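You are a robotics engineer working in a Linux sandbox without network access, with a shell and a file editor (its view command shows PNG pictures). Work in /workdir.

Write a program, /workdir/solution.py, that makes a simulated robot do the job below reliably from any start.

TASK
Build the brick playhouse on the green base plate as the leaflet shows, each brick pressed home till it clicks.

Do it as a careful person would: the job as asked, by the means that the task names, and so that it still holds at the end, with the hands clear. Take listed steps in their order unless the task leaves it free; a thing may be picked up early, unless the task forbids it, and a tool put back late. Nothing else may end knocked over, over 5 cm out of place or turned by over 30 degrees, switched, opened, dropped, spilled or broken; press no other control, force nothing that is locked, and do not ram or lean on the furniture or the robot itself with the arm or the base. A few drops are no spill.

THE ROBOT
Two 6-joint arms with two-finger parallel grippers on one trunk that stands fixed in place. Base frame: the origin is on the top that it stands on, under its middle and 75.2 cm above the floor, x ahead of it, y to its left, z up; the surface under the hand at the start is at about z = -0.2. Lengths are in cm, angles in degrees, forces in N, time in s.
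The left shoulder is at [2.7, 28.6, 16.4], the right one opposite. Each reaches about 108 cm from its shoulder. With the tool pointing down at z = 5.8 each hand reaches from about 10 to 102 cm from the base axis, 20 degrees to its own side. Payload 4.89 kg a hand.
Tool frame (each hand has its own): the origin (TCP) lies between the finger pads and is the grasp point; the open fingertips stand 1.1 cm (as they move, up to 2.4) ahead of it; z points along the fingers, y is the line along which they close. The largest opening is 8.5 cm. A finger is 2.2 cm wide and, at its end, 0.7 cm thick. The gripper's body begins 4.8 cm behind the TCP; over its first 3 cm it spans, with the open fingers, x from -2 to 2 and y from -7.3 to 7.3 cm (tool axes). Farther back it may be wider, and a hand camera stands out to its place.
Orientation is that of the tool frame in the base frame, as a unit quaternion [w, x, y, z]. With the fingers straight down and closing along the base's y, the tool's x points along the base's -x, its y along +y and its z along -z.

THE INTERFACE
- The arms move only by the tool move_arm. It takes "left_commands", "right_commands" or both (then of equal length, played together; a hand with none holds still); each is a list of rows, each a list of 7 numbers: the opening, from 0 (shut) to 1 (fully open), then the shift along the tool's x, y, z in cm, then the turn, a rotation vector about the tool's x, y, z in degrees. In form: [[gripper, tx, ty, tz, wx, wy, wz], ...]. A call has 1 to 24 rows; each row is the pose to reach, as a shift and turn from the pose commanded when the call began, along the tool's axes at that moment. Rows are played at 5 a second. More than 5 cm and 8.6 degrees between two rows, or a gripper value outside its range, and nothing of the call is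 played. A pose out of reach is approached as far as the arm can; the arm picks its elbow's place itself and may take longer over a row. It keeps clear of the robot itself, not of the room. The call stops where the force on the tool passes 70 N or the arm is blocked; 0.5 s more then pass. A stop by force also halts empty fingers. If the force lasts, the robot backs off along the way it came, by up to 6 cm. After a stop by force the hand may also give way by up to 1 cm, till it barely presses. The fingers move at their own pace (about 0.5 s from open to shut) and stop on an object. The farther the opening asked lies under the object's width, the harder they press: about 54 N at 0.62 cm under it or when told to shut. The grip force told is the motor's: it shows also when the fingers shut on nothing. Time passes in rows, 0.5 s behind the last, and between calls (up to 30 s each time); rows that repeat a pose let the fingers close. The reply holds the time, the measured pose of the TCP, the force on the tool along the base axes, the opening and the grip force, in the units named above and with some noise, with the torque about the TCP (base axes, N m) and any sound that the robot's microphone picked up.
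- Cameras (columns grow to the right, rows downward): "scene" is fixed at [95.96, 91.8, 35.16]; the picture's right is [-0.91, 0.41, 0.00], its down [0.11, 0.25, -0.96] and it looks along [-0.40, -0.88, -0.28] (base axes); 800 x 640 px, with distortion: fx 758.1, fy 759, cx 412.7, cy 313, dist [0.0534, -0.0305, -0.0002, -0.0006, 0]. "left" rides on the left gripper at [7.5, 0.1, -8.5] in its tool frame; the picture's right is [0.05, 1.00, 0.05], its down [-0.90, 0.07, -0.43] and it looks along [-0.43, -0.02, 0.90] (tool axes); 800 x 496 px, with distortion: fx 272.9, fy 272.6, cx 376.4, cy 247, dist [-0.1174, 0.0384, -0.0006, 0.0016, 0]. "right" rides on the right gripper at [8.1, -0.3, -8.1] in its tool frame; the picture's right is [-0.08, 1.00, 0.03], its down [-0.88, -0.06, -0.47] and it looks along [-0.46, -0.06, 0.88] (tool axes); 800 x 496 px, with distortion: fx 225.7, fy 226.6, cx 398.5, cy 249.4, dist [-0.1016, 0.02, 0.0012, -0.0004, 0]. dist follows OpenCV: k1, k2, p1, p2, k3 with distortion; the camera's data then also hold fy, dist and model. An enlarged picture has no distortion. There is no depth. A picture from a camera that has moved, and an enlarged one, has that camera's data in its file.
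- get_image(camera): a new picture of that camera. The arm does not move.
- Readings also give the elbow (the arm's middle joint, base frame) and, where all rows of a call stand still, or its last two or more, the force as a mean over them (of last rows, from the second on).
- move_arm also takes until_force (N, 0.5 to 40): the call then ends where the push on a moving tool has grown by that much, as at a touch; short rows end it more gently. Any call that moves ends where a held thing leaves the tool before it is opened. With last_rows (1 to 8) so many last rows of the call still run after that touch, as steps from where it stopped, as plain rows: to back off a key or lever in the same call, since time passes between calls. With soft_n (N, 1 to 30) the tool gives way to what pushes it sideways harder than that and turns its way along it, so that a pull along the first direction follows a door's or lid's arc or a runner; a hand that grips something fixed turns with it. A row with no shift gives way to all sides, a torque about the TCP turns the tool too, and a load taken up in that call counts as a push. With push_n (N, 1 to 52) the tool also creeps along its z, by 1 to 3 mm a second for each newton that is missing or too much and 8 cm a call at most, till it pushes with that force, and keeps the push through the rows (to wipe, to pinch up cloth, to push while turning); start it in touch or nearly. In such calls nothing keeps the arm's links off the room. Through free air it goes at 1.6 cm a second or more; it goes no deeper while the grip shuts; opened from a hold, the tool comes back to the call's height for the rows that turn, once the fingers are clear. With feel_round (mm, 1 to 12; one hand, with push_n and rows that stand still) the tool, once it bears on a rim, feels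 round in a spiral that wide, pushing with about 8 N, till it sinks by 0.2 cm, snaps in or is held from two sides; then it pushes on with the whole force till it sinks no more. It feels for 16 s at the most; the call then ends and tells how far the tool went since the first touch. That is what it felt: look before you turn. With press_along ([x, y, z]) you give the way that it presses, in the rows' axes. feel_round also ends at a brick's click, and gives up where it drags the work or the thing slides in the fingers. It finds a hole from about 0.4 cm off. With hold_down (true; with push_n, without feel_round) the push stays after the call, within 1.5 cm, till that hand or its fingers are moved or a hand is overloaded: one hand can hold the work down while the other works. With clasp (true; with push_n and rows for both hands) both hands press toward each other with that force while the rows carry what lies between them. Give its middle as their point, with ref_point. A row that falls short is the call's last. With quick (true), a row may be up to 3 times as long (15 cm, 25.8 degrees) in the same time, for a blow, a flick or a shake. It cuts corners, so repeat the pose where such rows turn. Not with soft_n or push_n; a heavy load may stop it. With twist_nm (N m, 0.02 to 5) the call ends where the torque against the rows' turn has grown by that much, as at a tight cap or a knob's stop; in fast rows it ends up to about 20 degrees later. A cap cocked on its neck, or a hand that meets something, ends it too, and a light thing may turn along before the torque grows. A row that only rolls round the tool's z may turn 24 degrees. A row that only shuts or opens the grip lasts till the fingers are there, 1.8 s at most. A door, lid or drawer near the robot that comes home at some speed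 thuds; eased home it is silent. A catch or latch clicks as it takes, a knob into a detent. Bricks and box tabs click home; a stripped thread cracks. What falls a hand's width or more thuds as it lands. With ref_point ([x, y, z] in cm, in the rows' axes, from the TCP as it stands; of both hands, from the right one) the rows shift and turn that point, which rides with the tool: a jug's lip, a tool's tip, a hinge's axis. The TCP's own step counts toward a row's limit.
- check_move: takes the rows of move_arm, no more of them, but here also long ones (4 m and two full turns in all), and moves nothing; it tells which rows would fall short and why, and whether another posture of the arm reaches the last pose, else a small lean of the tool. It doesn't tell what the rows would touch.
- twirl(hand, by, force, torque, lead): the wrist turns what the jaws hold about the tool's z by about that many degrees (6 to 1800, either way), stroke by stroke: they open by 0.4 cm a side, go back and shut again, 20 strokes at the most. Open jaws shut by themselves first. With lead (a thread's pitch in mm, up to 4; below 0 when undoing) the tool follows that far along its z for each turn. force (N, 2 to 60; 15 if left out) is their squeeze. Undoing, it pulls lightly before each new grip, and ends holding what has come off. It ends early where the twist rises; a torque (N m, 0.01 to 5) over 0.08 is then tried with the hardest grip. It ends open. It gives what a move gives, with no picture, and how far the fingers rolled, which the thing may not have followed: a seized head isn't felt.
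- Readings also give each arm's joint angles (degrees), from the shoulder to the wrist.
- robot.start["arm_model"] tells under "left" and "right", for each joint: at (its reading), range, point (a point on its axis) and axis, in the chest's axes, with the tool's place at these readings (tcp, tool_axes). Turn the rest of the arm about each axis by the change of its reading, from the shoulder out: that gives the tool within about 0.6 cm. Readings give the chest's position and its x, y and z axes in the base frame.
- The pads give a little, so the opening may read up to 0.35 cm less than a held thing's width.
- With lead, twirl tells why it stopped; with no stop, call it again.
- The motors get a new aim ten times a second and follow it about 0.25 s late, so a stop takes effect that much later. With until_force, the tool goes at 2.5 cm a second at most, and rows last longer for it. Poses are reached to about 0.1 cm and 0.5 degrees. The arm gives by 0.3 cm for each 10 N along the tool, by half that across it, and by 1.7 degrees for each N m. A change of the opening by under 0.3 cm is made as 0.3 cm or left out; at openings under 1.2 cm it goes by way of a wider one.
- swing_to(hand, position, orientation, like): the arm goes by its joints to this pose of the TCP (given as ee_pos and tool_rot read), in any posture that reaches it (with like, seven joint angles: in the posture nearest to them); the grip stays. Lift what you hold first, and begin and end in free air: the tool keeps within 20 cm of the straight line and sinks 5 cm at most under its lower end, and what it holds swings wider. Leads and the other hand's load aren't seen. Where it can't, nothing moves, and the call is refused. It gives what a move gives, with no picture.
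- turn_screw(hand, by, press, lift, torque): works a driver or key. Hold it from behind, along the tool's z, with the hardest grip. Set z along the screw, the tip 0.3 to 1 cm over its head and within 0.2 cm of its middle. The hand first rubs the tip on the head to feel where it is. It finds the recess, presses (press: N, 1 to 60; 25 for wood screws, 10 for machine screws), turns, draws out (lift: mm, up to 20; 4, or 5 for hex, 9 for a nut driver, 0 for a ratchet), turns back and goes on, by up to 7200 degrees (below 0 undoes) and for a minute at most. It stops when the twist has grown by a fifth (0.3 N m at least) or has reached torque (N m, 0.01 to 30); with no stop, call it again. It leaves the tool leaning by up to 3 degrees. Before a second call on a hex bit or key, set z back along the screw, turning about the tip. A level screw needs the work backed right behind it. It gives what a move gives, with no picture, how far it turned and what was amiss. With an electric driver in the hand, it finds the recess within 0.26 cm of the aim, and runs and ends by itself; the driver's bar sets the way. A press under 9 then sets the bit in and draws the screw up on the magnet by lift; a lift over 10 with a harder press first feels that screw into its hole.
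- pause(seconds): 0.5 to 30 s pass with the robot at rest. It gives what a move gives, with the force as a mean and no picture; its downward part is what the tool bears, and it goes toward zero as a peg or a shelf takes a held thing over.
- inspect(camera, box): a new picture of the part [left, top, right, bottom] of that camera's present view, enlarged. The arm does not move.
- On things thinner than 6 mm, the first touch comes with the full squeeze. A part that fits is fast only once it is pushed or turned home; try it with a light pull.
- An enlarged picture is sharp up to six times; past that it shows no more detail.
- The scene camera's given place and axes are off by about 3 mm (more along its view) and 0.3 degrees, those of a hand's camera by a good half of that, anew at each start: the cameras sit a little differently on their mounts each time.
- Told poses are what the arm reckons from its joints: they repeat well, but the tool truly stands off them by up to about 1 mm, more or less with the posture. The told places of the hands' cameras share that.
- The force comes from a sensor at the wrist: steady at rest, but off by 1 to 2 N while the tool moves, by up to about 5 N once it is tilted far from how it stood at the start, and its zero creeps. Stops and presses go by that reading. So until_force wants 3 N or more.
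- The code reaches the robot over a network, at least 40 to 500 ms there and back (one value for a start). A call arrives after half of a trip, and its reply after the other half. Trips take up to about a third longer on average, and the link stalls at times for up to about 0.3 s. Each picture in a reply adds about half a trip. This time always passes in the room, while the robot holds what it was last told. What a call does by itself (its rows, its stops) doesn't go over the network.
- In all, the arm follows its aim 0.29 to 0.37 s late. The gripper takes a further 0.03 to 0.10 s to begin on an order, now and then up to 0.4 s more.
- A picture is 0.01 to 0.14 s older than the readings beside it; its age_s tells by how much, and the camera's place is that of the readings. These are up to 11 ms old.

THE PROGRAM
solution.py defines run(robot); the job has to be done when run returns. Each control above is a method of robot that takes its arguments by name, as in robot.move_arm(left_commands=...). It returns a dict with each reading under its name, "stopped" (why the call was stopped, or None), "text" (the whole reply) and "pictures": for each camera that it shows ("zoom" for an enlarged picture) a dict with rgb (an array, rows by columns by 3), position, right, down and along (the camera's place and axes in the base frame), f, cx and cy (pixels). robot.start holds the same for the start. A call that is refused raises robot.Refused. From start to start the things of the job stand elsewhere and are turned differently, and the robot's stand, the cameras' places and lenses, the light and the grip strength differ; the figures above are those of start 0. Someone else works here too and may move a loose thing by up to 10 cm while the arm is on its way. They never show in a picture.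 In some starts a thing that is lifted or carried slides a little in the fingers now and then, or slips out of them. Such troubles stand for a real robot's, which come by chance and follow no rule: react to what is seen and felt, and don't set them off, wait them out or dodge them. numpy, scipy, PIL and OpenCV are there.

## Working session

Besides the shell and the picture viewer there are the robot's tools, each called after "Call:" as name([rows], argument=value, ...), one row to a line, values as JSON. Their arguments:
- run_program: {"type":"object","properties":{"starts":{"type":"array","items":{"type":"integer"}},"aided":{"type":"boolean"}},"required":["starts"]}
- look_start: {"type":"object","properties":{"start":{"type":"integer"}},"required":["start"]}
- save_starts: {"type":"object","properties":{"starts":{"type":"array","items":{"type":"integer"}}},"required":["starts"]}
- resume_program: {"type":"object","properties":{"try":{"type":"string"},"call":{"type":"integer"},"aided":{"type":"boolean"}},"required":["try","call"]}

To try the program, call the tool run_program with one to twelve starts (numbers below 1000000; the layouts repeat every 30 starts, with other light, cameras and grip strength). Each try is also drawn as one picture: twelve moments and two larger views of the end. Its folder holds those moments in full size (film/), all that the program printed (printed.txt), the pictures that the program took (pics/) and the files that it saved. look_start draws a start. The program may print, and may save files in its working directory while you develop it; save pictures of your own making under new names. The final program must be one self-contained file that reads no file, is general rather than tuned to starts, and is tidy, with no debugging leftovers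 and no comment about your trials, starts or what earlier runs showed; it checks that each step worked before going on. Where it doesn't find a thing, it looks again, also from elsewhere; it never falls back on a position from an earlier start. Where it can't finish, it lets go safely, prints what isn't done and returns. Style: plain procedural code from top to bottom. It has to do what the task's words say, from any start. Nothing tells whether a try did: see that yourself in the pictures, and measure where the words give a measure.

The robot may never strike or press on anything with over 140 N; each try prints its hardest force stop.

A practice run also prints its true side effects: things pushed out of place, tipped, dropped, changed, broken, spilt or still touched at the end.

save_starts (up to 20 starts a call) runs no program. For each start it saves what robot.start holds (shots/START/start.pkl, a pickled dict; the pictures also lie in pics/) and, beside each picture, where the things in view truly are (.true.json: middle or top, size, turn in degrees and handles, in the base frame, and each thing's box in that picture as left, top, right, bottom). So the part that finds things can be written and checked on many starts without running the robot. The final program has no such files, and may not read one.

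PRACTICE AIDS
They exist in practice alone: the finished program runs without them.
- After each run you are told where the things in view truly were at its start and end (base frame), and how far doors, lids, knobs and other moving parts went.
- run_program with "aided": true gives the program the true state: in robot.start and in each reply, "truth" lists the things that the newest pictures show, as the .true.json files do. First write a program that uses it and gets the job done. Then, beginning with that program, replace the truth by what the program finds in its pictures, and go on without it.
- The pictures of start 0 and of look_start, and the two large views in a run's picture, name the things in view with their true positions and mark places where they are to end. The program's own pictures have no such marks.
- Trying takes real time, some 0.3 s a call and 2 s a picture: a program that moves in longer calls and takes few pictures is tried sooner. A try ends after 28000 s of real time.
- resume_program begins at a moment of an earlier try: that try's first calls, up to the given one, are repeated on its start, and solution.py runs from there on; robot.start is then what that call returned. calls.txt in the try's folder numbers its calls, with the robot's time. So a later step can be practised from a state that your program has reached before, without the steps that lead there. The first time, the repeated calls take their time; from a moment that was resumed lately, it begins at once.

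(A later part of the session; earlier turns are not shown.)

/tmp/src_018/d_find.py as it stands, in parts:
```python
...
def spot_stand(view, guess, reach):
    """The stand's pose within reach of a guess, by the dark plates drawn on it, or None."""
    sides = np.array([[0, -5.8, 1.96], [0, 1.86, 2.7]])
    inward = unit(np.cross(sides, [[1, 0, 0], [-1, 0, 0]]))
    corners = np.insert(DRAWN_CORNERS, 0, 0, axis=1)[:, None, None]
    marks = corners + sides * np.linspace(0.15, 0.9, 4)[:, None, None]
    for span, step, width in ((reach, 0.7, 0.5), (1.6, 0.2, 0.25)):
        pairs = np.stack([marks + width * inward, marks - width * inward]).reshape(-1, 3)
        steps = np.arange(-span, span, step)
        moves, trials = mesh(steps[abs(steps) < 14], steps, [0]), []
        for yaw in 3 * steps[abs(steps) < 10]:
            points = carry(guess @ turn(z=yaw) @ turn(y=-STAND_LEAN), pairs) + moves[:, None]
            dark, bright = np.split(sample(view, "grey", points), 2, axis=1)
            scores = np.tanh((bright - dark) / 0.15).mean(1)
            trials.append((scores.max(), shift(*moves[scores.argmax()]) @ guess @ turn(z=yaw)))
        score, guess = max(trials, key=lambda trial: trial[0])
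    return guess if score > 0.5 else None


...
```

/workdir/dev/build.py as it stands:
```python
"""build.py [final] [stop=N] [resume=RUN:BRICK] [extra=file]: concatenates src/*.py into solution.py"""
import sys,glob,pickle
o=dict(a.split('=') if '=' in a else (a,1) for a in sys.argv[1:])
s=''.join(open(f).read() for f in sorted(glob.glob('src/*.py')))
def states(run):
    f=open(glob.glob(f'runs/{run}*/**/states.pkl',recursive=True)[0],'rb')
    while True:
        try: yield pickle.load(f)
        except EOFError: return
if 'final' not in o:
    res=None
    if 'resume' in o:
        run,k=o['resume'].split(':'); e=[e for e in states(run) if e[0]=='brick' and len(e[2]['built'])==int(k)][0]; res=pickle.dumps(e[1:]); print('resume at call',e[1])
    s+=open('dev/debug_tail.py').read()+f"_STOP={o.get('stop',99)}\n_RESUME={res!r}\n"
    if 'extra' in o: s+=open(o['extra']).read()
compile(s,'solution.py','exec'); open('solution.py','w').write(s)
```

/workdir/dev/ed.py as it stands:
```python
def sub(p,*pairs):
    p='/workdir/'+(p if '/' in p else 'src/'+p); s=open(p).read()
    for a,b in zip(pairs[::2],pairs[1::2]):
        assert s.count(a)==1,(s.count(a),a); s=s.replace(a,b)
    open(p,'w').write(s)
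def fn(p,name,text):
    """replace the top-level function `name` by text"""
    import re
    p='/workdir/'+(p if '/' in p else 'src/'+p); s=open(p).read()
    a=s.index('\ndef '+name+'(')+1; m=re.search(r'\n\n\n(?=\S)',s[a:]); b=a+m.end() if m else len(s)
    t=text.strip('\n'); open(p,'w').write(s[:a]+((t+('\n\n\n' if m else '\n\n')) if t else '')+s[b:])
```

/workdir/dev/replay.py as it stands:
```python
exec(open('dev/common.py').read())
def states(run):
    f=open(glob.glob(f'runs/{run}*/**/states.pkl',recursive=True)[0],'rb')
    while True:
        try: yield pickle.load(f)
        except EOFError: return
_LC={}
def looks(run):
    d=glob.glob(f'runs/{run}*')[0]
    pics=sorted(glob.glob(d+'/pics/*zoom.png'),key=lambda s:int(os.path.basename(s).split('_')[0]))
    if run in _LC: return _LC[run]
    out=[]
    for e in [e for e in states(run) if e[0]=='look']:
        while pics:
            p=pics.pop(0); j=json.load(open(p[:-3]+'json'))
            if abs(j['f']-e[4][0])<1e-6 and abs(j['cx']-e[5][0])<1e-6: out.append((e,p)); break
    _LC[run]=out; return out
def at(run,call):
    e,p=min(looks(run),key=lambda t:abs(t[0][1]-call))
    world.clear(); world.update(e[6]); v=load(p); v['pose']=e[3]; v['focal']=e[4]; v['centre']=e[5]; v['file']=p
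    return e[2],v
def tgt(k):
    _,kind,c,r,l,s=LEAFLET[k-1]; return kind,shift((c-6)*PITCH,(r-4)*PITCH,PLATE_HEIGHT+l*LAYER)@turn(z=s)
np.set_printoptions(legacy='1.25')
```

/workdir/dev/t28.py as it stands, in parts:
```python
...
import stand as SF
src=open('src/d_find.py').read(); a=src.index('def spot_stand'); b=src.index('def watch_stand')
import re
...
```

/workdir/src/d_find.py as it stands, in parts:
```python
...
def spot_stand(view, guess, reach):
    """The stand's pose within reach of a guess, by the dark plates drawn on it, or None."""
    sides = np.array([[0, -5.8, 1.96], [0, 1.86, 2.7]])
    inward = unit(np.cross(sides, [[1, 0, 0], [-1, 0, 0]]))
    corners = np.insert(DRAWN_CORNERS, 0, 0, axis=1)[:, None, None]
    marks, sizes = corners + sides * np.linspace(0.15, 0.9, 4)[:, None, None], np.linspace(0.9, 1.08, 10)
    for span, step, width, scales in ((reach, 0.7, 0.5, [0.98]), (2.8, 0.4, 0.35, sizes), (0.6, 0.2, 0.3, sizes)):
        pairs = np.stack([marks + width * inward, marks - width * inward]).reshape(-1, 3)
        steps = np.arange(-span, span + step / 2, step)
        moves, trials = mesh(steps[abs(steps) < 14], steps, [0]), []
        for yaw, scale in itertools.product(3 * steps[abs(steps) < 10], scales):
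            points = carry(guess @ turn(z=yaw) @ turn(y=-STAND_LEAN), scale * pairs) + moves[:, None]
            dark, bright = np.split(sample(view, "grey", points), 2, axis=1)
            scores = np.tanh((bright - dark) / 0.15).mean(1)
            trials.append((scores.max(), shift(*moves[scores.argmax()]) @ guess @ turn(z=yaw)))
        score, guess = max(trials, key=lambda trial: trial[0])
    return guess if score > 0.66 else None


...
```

```bash
cd /workdir && cat src/f_set.py src/g_turn.py
```

```text
# ---------------------------------------------------------------- taking and laying down

def holds(hand):
    return abs(finger_gap(hand) - world[hand]["load"]["width"]) < 0.3


def is_empty(hand):
    return finger_gap(hand) < world[hand]["gap"] + 0.2


def let_go(hand):
    """Opens the fingers a little and draws them straight back."""
    world[hand]["load"] = None
    set_fingers(hand, finger_gap(hand) + 0.6)
    move(hand, (world[hand]["aim"] @ shift(z=1.5), 0.8), (world[hand]["aim"] @ shift(z=4.5), 3.1))


def over_plate(pose):
    return (abs((inverse(world["plate"]) @ pose)[:2, 3]) < size_of("base plate")[:2] / 2 + 2).all()


def lift(hand):
    """Lifts the held brick a little. Returns whether it came up without the plate."""
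    start = world[hand]["aim"]
    move(hand, (shift(z=1.2) @ start, 0.5))
    if not over_plate(start) or start[2, 3] > world["table"] + 14:
        return True
    view = look(hand, carry(world["plate"], corners_of("base plate")))
    if track_plate(hand, view) and world["plate"][2, 3] < world["table"] + 0.35:
        return True
    move(hand, (start, 0.2), until_force=5)
    return False


def reach_round(hand, pose, pick):
    """Lowers the open fingers to a grip. For one by the studs, they feel for the brick's top first."""
    depth = top_of(pick["brick"]["kind"], inverse(pick["tips"]))
    world[hand]["gap"] = pick["gap"]
    if not move(hand, (pose @ shift(z=depth + 0.6), 0.8)):
        return False
    if pick["by studs"]:
        move(hand, (pose @ shift(z=-0.7), 0.1), until_force=4)
        move(hand, (measured(hand) @ shift(z=0.08), 0.3))
    else:
        move(hand, (pose, 0.15), until_force=4)
    return length((measured(hand) - pose)[:3, 3]) < 0.25 + 0.15 * depth


def take(pick):
    """Grips a loose brick and lifts it. Returns whether the hand holds it."""
    hand, brick, kind = pick["hand"], pick["brick"], pick["brick"]["kind"]
    grip = hand_pose(turn(z=pick["spin"]) @ pick["tips"], pick["width"])
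    world[hand]["gap"] = FULL_GAP
    world["missed"].append(brick["pose"] @ grip)
    if not travel(hand, brick["pose"] @ grip @ shift(z=4)):
        return False
    again = refit_brick(brick, look(hand, carry(brick["pose"], corners_of(kind, 1.5))))
    if again["quality"] < 0.45:
        return False
    place = (again if again["quality"] > 0.75 else brick)["pose"]
    if not reach_round(hand, place @ grip, pick):
        move(hand, (world[hand]["aim"] @ shift(z=4), 2))
        return False
    set_fingers(hand, pick["width"] - (0.4 if pick["by studs"] else 0.9))
    world[hand]["load"] = {"kind": kind, "width": pick["width"], "by studs": pick["by studs"],
                           "held": inverse(hand_pose(pick["tips"], pick["width"])),
                           "origin": place @ turn(z=pick["spin"])}
    if not holds(hand) or not lift(hand):
        let_go(hand)
        return False
    forget(brick)
    watch_stand()
    return True


def lay_down(hand, pose):
    """Lays the held brick down at this pose, or else where it came from, and looks where it lies."""
    load = world[hand]["load"]
    underside = carry(measured(hand) @ load["held"], stud_grid(*KINDS[load["kind"]][1:3], 0))
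    touches = any(gaps_to(underside, *thing).min() < 0.1 for thing in standing_things())
    if not is_empty(hand) and (not touches or lift(hand)):
        for goal in (pose @ inverse(load["held"]), load["origin"] @ inverse(load["held"])):
            if not is_empty(hand) and travel(hand, shift(z=3) @ goal):
                move(hand, (shift(z=-1.3) @ goal, 0.15), until_force=4)
                break
    spot = measured(hand)[:3, 3]
    let_go(hand)
    find_again(hand, load["kind"], spot)


def find_again(hand, kind, spot):
    """Looks round a spot, from several sides, while a brick of this kind is missing."""
    for step in [(2, 0, 0), (10, 0, 0), (2, 12 * HANDS[hand], 0), (-6, 0, 0)]:
        if kind in missing_kinds() and reachable(hand, shift(*(spot + step)[:2], HIGH)):
            view = look_down(hand, spot + step, 26)
            note_bricks(view)
            if kind in missing_kinds():
                track_down(view, kind)


# ---------------------------------------------------------------- setting a brick

def bare_edges(hand, kind, pose, view):
    """The samples of a brick that neither the house hides nor the soft pads bulge over."""
    edges = edges_of(kind)
    points = carry(pose, edges[:, 0])
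    x, y, z = carry(inverse(measured(hand)), points).T
    hidden = (abs(x) < 1.3) & (abs(abs(y) - finger_gap(hand) / 2) < 0.1) & (z > -tip_length(0))
    for other, place in world["built"][1:]:
        hidden |= hidden_by(points, view["pose"][:3, 3], other, world["plate"] @ place)
    return edges[~hidden]


def find_under_hand(hand, kind, guess, view):
    """The pose of the brick in or under the fingers, also after a slide, or None."""
    tips = fingertips(hand)
    searches = (mesh(np.linspace(-0.3, 0.3, 5), [0], np.linspace(-0.2, 0.2, 3)),
                mesh(np.linspace(-1.5, 1.5, 21), np.linspace(-30, 30, 11), np.linspace(-1, 0.6, 9)))
    for slides in searches:
        guesses = [tips @ shift(x, 0, z) @ turn(y=pitch) @ inverse(tips) @ guess for x, pitch, z in slides]
        pose = fit_brick(kind, view, guesses, 3, bare_edges(hand, kind, guess, view))["pose"]
        brick = fit_brick(kind, view, [pose], 1, bare_edges(hand, kind, pose, view))
        if brick["quality"] > 0.7:
            break
    return brick["pose"] if brick["quality"] > 0.5 else None


def look_at_work(hand, kind, pose, target):
    """One picture of both a brick and the plate round its place."""
    studs = studs_of("base plate")
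    near = studs[length(studs[:, :2] - target[:2, 3]) < 8 + target[2, 3]]
    return look(hand, np.r_[carry(pose, corners_of(kind, 1.5)), carry(world["plate"], near)])


def check_load(hand, target):
    """Measures the held brick and the plate anew. Returns whether the brick can still be set."""
    if not holds(hand):
        return False
    load = world[hand]["load"]
    view = look_at_work(hand, load["kind"], measured(hand) @ load["held"], target)
    pose = find_under_hand(hand, load["kind"], measured(hand) @ load["held"], view)
    if pose is None:
        return False
    load["held"] = inverse(measured(hand)) @ pose
    if not track_plate(hand, view) and not search_plate():
        return False
    grip = shift(z=0.35 * load["by studs"]) @ target @ inverse(load["held"])
    room = room_for(grip @ shift(z=-tip_length(load["width"])), load["width"], world["built"])
    return holds(hand) and room > -0.1 and tilt_of(grip) < 15 and reachable(hand, world["plate"] @ grip, 0)


def way_in(kind, target):
    """The shift that keeps a sinking brick off its neighbours, and the height that clears them."""
    x, y, _ = size_of(kind) / 2
    body = carry(target, mesh(np.linspace(-x, x, 13), np.linspace(-y, y, 9), [1.0]))
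    near = [thing for thing in world["built"] if gaps_to(body, *thing).min() < 0.3]
    steps = sorted(mesh([-0.25, 0, 0.25], [-0.25, 0, 0.25], [0]), key=length)
    aside = max(steps, key=lambda step: all(gaps_to(body + step, *thing).min() > 0.2 for thing in near))
    return aside, max([top_of(*thing) - target[2, 3] for thing in near] + [1.0]) + 1.0


def seat_error(kind, target, pose):
    """How far a brick's underside is beside its place, and how high its corners are over it."""
    misses = carry(inverse(world["plate"]) @ pose - target, corners_of(kind)[::2])
    return length(misses[:, :2].mean(0)), misses[:, 2]


def settle(hand, height):
    """Corrects the held brick's pose along the camera's line of sight to a known height over the plate."""
    load = world[hand]["load"]
    pose = measured(hand) @ load["held"]
    sight = carry(pose, [0, 0, LAYER]) - (measured(hand) @ world[hand]["mount"])[:3, 3]
    rise = height - (inverse(world["plate"]) @ pose)[2, 3]
    load["held"] = inverse(measured(hand)) @ shift(*sight * rise / sight[2]) @ pose


def lower_onto_studs(hand, target):
    """Brings the held brick down squarely onto its studs. Returns whether it rests there."""
    load, hindered = world[hand]["load"], 0
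    kind = load["kind"]
    aside, clear = way_in(kind, target)
    over_all = max(top_of(*thing) for thing in world["built"]) + 1 - target[2, 3]

    def over(height, step=(0, 0)):
        return world["plate"] @ shift(*step[:2], height) @ target @ inverse(load["held"])

    def error():
        beside, heights = seat_error(kind, target, measured(hand) @ load["held"])
        return beside, heights.mean()

    for attempt in range(10):
        beside, height = error()
        if beside > 1.5:
            free = travel(hand, over(max(over_all, clear), aside))
        elif height > clear + 1:
            free = move(hand, (over(height, aside), 1), (over(clear, aside), 0.5), until_force=5)
        else:
            legs = [(over(1.0), 0.3)]
            if height > 1.1 or beside > 0.5:
                legs = [(raised(world[hand]["aim"], over(clear)[2, 3] - 0.3), 0.5),
                        (over(clear - 0.3, aside), 0.4), (over(1.1, aside), 0.4)]
            free = move(hand, *legs, (over(0.8), 0.15), (over(0.15), 0.12), until_force=5)
        if not check_load(hand, target):
            return False
        if abs(error()[1] - ON_STUDS) < 0.25:
            settle(hand, target[2, 3] + ON_STUDS)
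            if error()[0] < 0.045 + 0.007 * attempt:
                return True
        elif error()[1] < ON_STUDS and error()[0] < 0.15:
            return True
        else:
            hindered += not free
            if hindered == 3:
                return False
    return False


def studs_under(kind, target):
    """Where the studs stand that a brick takes in at its place, in its own frame."""
    studs = np.concatenate([carry(inverse(target) @ pose, studs_of(other)) for other, pose in world["built"]])
    studs -= [0, 0, STUD_HEIGHT]
    return studs[(abs(studs) < [*size_of(kind)[:2] / 2, 0.1]).all(1)]


def press(hand, most, wary=False):
    """Presses straight down, harder step by step, till a click is heard; then eases off.

    A wary press ends early on a brick that doesn't give at all. Returns whether it gave.
    """
    start, clicks, zero = world[hand]["aim"], world["clicks"], force_on(hand)
    first, offset = fingertips(hand)[:3, 3], np.zeros(3)
    inward = unit(world[hand]["foot"] - first[:2])
    for _ in range(14):
        push, drift = force_on(hand) - zero, fingertips(hand)[:3, 3] - first
        gave = drift[2] < -0.025
        enough = 0.45 * most if world["clicks"] > clicks else most if gave or not wary else 17
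        if push[2] > enough or drift[2] < -0.55 or length(drift[:2]) > 0.3:
            break
        offset += [*(0.012 * push[:2] - 0.7 * drift[:2] + 0.04 * inward), -0.3]
        if not move(hand, (shift(*offset) @ start, 0.16)):
            break
    move(hand, (measured(hand), 0.5))
    return gave


def press_from_above(hand, kind, target, pose):
    """Presses on a brick with the shut fingertips, over those of its studs that have farthest to go."""
    studs, place = studs_under(kind, target), world["plate"] @ target
    heights = carry(inverse(place) @ pose, studs)[:, 2]
    x, y, _ = np.average(studs, 0, heights - min(heights.min(), 0) + 0.03)
    quarters = round(yaw_of(inverse(place) @ world[hand]["aim"]) / 90)
    tips = shift(x, y, size_of(kind)[2] + STUD_HEIGHT)
    if kind == "roof slope":
        tips = shift(x, y - (1.1 if quarters % 2 else 0.7), slope_height(y))
    tips = tips @ turn(z=90 * quarters)
    if room_for(shift(z=0.2) @ target @ tips, 0, world["built"]) < 0:
        return
    goal = hand_pose(place @ tips, 0)
    world[hand]["gap"] = 0.0
    travel(hand, shift(z=2.5) @ goal)
    move(hand, (shift(z=0.9) @ goal, 0.5), (shift(z=-0.4) @ goal, 0.12), until_force=5)
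    if measured(hand)[2, 3] < goal[2, 3] + 0.8:
        press(hand, min(8 * len(studs) + 6, 52))
    move(hand, (shift(z=4.5) @ world[hand]["aim"], 1.6))


def inspect_brick(hand, kind, target):
    """Looks at a brick that has been set, if need be anew from higher up. Returns its pose or None."""
    set_fingers(hand, FULL_GAP)
    for attempt in range(2):
        view = look_at_work(hand, kind, world["plate"] @ target, target)
        if track_plate(hand, view, [(kind, world["plate"] @ target)]):
            pose = find_under_hand(hand, kind, world["plate"] @ target, view)
            if pose is not None or attempt:
                return pose
        elif not search_plate():
            return None
        spot = carry(world["plate"] @ target, [0, 0, 11])
        travel(hand, shift(*spot) @ turn(z=yaw_of(world[hand]["aim"]) / 2))
    return None


def set_brick(hand, target):
    """Sets the held brick on its studs, and presses it in if the grip allows. Returns whether it got there."""
    load = world[hand]["load"]
    most = min(6.5 * len(studs_under(load["kind"], target)) + 5, 42)
    for attempt in range(4):
        if not holds(hand) or not lower_onto_studs(hand, target):
            if is_empty(hand) and seat_error(load["kind"], target, measured(hand) @ load["held"])[0] < 1:
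                break
            lay_down(hand, load["origin"])
            return False
        if load["by studs"] or all_clicked() or press(hand, most, wary=attempt < 3):
            break
        settle(hand, target[2, 3] + STUD_HEIGHT + 0.03)
    let_go(hand)
    return True


def all_clicked():
    """Whether the bricks built so far and the one at hand have all been heard to click."""
    return world["clicks"] >= len(world["built"])


def press_home(hand, kind, target):
    """Presses a brick that has been set till it is seen and heard to be home.

    Returns False if the brick turns out to lie loose.
    """
    for attempt in range(6):
        pose = inspect_brick(hand, kind, target)
        if pose is None or seat_error(kind, target, pose)[1].mean() < -0.4:
            find_again(hand, kind, carry(world["plate"], target[:3, 3]))
            return False
        beside, heights = seat_error(kind, target, pose)
        if beside < 0.25 and heights.max() < 0.15 and (all_clicked() or attempt > 3):
            return True
        if heights.min() > 0.2 and (beside > 0.15 or attempt > 1) or beside > 0.4:
            vivid = world["vivid"].get(kind, 0)
            world["loose"].append({"kind": kind, "pose": pose, "quality": 0.8, "vivid": vivid})
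            return False
        press_from_above(hand, kind, target, pose)
        for other, place in world["built"][:0:-1]:
            if attempt == 2 and not all_clicked():
                world["built"].append((kind, target))
                press_from_above(hand, other, place, world["plate"] @ place)
                world["built"].pop()
    raise GiveUp(f"The {kind} is stuck askew on its studs.")


# ---------------------------------------------------------------- bricks that lie badly

def loose_grips(brick):
    """The ways to hold a brick however it lies, also with the hand leaning over it."""
    kind, pose = brick["kind"], brick["pose"]
    size = size_of(kind) + [0, 0, STUD_HEIGHT]
    middle = [0, 0.4 * (kind == "roof slope"), size[2] / 2]
    axes, grips = (1, 2) if size[0] > 7 else (0, 1), []
    if kind == "roof slope" and abs(pose[2, 0]) < 0.6:
        axes = (0,)
    for axis in axes:
        for way, lean, depth in mesh([-1, 1], [-25, 0, 20, 40, 58], [1.7, 1.1]):
            closing = way * pose[:3, axis]
            if abs(closing[2]) > 0.6:
                continue
            ahead, slant = unit(np.cross(closing, [0, 0, 1])), np.sin(np.radians(lean))
            frame = shift(*carry(pose, np.where(np.arange(3) == axis, [0, 0, size[2] / 2], middle)))
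            frame[:3, :3] = np.c_[ahead, closing, np.cross(ahead, closing)]
            heights = carry(inverse(frame) @ pose, outline(kind)[:, 0])[:, 2]
            level = max(heights.max() - depth, heights.min() + 0.25 + 1.1 * abs(slant))
            grips.append({"tips": inverse(pose) @ frame @ shift(-0.9 * slant, 0, level) @ turn(y=lean),
                          "width": size[axis], "by studs": False, "cost": abs(lean) / 30 - depth})
    return grips


def better_lie(brick, grip):
    """The cost and the turn that bring a held brick onto its underside, or from its studs onto a side.

    The hand can lean only so far, so a low brick may be left to tip the rest of the way by itself.
    If the grip allows no such turn, the brick keeps its lie, to be taken from another side later.
    """
    kind, tips, lies = brick["kind"], grip["tips"], [(18, turn(*turn_of(brick["pose"])))]
    ups, tipping = [(0, 0, 1)], 9 if kind == "window" else 45
    if tilt_of(brick["pose"]) > 125:
        ups, tipping = (ups, 68) if kind == "roof slope" else ([(0, 1, 0), (0, -1, 0), (1, 0, 0), (-1, 0, 0)], 9)
    for up in np.array(ups) @ tips[:3, :3]:
        lean = unit(np.cross(up, [0, 0, 1])) * np.degrees(np.arccos(np.clip(up[2], -1, 1)))
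        possible = np.clip(lean, [-46, -32, 0], [46, 58, 0])
        short = length(lean - possible)
        if up[2] > -0.5 and short < tipping:
            lies.append((short / 8 + length(possible) / 30, turn(*possible) @ turn(*-turn_of(tips))))
    return min(lies, key=lambda lie: lie[0])


def free_spots(hand):
    """Bare, even spots of the table in a hand's reach, the roomiest first."""
    spots = []
    for y in (36, 10):
        view = look_down(hand, [54, y * HANDS[hand]])
        note_bricks(view)
        near = mesh(np.arange(45, 64, 3), HANDS[hand] * np.arange(y - 15, y + 13, 3), [world["table"] + 0.4])
        patches = near[:, None] + mesh(np.linspace(-4, 4, 17), np.linspace(-4, 4, 17), [0])
        tints = unit(sample(view, "light", patches))
        spread = np.percentile(length(tints - np.median(tints, 1, keepdims=True)), 98, axis=1)
        spots += list(near[(spread < 0.15) & in_view(view, patches).all(1)])
    rooms = [min(gaps_to(spot, *thing) for thing in standing_things()) for spot in spots]
    return [spots[k] for k in np.argsort(rooms)[::-1] if rooms[k] > 3.8]


def plan_lay(pick, lie, spots, target):
    """A pose on one of the spots at which the hand can let the brick go and fetch it again, or None."""
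    hand, kind = pick["hand"], pick["brick"]["kind"]
    for most, spot in itertools.product((0.5, 3.5), spots):
        for yaw in range(90, 450, 30):
            pose = turn(z=yaw) @ lie
            pose = shift(*spot[:2], world["table"] - foot_of(kind, pose)) @ pose
            tips = pose @ pick["tips"]
            goal = hand_pose(tips, pick["width"])
            if (reachable(hand, goal) and crowding(hand, goal) < most
                    and room_on_table(tips, pick["width"] + 0.6, pick["brick"]) > 0):
                upright = {"kind": kind, "pose": shift(*spot) @ turn(z=yaw_of(pose))}
                if tilt_of(pose) > 50 or choose_pick([upright], target):
                    return pose
                break
    return None


def lay_better(brick, target):
    """Lays a brick that no hand can take to its place on a free spot, turning it towards upright.

    Returns whether there was a way to try.
    """
    hand, plans = hand_for(brick["pose"][:3, 3]), []
    for grip in loose_grips(brick):
        tips, (cost, lie) = brick["pose"] @ grip["tips"], better_lie(brick, grip)
        gap, pose = grip["width"] + 1.0, hand_pose(tips, grip["width"])
        room = min(room_on_table(tips @ shift(z=back), gap, brick) for back in (0, 2, 4))
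        lean_harm = crowding(hand, pose) - crowding(hand, shift(*pose[:3, 3]))
        if room > 0 and reachable(hand, pose) and lean_harm < 2:
            cost += grip["cost"] + awkwardness(hand, pose) + 2 * misses_at(pose)
            plans.append((cost, dict(grip, hand=hand, brick=brick, spin=0, gap=gap), lie))
    spots = free_spots(hand) if plans else []
    for _, pick, lie in sorted(plans, key=lambda plan: plan[0]):
        pose = plan_lay(pick, lie, spots, target)
        if pose is not None:
            if take(pick):
                lay_down(hand, pose)
            else:
                forget(brick)
                find_again(hand, brick["kind"], brick["pose"][:3, 3])
            return True
    return False
```

```bash
cd /workdir && python3 - <<'E'
exec(open('dev/ed.py').read())
sub('src/d_find.py','return guess if score > 0.5 else None','return guess if score > 0.66 else None','(reach, 0.7, 0.5, [0.99])','(reach, 0.7, 0.5, [0.98])')
E
grep -n "0.66\|0.98\]" src/d_find.py; cat dev/ends.py; ls shots | tr '\n' ' '; nproc
```

```text
10:    for span, step, width, scales in ((reach, 0.7, 0.5, [0.98]), (2.8, 0.4, 0.35, sizes), (0.6, 0.2, 0.3, sizes)):
20:    return guess if score > 0.66 else None
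import sys,glob,os,cv2,re; sys.path.insert(0,'dev')
from montage import montage
ims=[]
for d in sorted(glob.glob(f'runs/{sys.argv[1]}_*'),key=lambda s:int(s.split('start')[1])):
    p=sorted(glob.glob(d+'/pics/*zoom.png'),key=lambda s:int(os.path.basename(s).split('_')[0]))[-1]
    i=cv2.resize(cv2.imread(p),(450,320),interpolation=cv2.INTER_AREA); cv2.putText(i,d[5:],(5,20),0,0.6,(0,0,255),2); ims.append(i)
cv2.imwrite('dev/m1.png',montage(ims,3))
0 1 10 1000 1001 1002 1003 1004 1005 1006 1007 1008 1009 1010 1011 1012 1013 1014 1015 1016 1017 1018 1019 1020 1021 1022 1023 1024 1025 1026 1027 1028 1029 1030 1031 1032 1033 1034 1035 1036 1037 1038 11 12 13 14 15 16 17 18 19 2 20 21 22 23 24 25 26 27 28 29 3 30 31 32 33 34 35 36 37 38 39 4 49 5 6 7 8 9 2
```

```bash
cd /workdir && (python3 dev/t28.py > /tmp/a.txt 2>&1 &  python3 dev/t28.py $(seq 0 39) > /tmp/b.txt 2>&1; wait); cat /tmp/a.txt /tmp/b.txt
```

```text
49 0.90 k0.96 d [-1  0  1] ;1000 0.75 k1.00 d [0 0 2]
1001 0.83 k0.98 d [ 0  0 -1] ;1002 0.89 k0.96 d [-1 -1  1] ;1003 0.91 k0.98 d [ 0  0 -2] ;1004 0.92 k1.00 d [ 1  0 -2]
1005 0.87 k0.98 d [0 0 0] ;1006 0.80 k0.96 d [-1  1 -3] ;1007 0.81 k0.98 d [-1  0 -1] ;1008 0.90 k0.98 d [ 0  0 -1]
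1009 0.90 k0.98 d [0 0 0] ;1010 0.90 k1.00 d [ 0  0 -1] ;1011 0.91 k0.98 d [ 0  0 -2] ;1012 0.92 k0.96 d [-1  0  0]
1013 0.91 k0.96 d [-1 -1  1] ;1014 0.93 k0.98 d [0 0 0] ;1015 0.86 k0.96 d [0 0 1] ;1016 0.89 k1.00 d [0 0 0]
1017 0.91 k0.98 d [0 0 0] ;1018 0.88 k0.98 d [ 0  0 -1] ;1019 0.90 k0.98 d [ 0  0 -2] ;1020 0.87 k0.98 d [-1  0 -1]
1021 0.89 k0.98 d [ 0  0 -2] ;1022 0.91 k0.96 d [-1 -1  1] ;1023 0.92 k0.96 d [-1  0 -3] ;1024 0.84 k0.98 d [0 0 0]
1025 0.91 k1.00 d [0 1 0] ;1026 0.90 k1.00 d [0 0 0] ;1027 0.92 k1.00 d [ 1  0 -2] ;1028 0.92 k0.98 d [ 0  0 -1]
1029 0.91 k0.98 d [-1  0  0] ;1030 0.85 k0.98 d [0 0 0] ;1031 0.92 k0.98 d [0 0 0] ;1032 0.86 k0.98 d [0 0 0]
1033 0.91 k0.98 d [0 0 0] ;1034 0.86 k0.98 d [0 0 1] ;1035 0.83 k0.98 d [ 0  0 -1] ;1036 0.81 k0.96 d [-1  0 -3]
1037 0.92 k0.96 d [-1  0  1] ;1038 0.88 k0.94 d [-1 -1  3] ;1.3518145382404327
toppled 0.35029
toppled 0.41381112
elsewhere 0.42271063 0.5848507
elsewhere 0.5461776 0.63581496
elsewhere 0.47002116 0.63729984
(0.83107144, 0.9600000000000001)
0 0.91 k1.00 d [ 1  1 -1]
1 0.90 k0.98 d [ 0  0 -1] ;2 0.90 k0.98 d [ 0  0 -1] ;3 0.89 k0.96 d [-2  0 -3] ;4 0.92 k0.98 d [-1  0  0]
5 0.90 k0.96 d [-1  1 -3] ;6 0.92 k1.00 d [ 0  0 -1] ;7 0.90 k0.96 d [-1  1 -3] ;8 0.92 k0.98 d [0 0 0]
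9 0.68 k0.98 d [0 0 0] ;10 0.91 k1.00 d [ 0  0 -1] ;11 0.93 k0.96 d [-1  0  1] ;12 0.90 k0.98 d [0 0 0]
13 0.89 k0.98 d [ 0  0 -1] ;14 0.91 k0.98 d [-1  0 -1] ;15 0.91 k0.98 d [ 0  0 -1] ;16 0.89 k0.98 d [0 0 0]
17 0.91 k0.98 d [ 0  0 -1] ;18 0.85 k0.98 d [ 0  0 -1] ;19 0.91 k0.98 d [-1  0  0] ;20 0.88 k0.98 d [ 0  0 -1]
21 0.90 k0.98 d [-1  0 -2] ;22 0.92 k0.98 d [0 0 0] ;23 0.92 k0.98 d [-1  1 -1] ;24 0.88 k0.98 d [ 0  0 -2]
25 0.91 k0.96 d [-1  1 -2] ;26 0.92 k0.98 d [0 0 0] ;27 0.91 k0.98 d [0 0 0] ;28 0.90 k0.96 d [-1  1 -3]
29 0.91 k1.00 d [1 0 0] ;30 0.92 k0.98 d [0 0 0] ;31 0.91 k0.98 d [ 0  0 -1] ;32 0.92 k0.98 d [0 0 0]
33 0.90 k0.94 d [-1 -1  2] ;34 0.92 k0.98 d [0 0 0] ;35 0.93 k1.00 d [1 0 0] ;36 0.80 k0.98 d [ 0  0 -1]
37 0.88 k0.98 d [ 0  0 -2] ;38 0.92 k0.96 d [-1  1 -2] ;39 0.90 k0.98 d [0 0 0] ;2.487497425079346
toppled 0.35029
toppled 0.41381112
elsewhere 0.42271063 0.5848507
elsewhere 0.5461776 0.63581496
elsewhere 0.47002116 0.63729984
(0.83107144, 0.9600000000000001)
```

```bash
cd /workdir && sed -i 's/score > 0.66/score > 0.65/' src/d_find.py && python3 dev/build.py && rm -rf dev/keep/src_028 && cp -r src dev/keep/src_028 && python3 - <<'E'
s=open('dev/ends.py').read()
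s=s.replace("    p=sorted(","    if not glob.glob(d+'/pics/*zoom.png'): continue\n    p=sorted(")
open('dev/ends.py','w').write(s)
E
python3 dev/ends.py 027; df -h /workdir | tail -1; du -sh runs
```

```text
/dev/vda        252G  7.9G   74G  10% /
5.9G	runs
```

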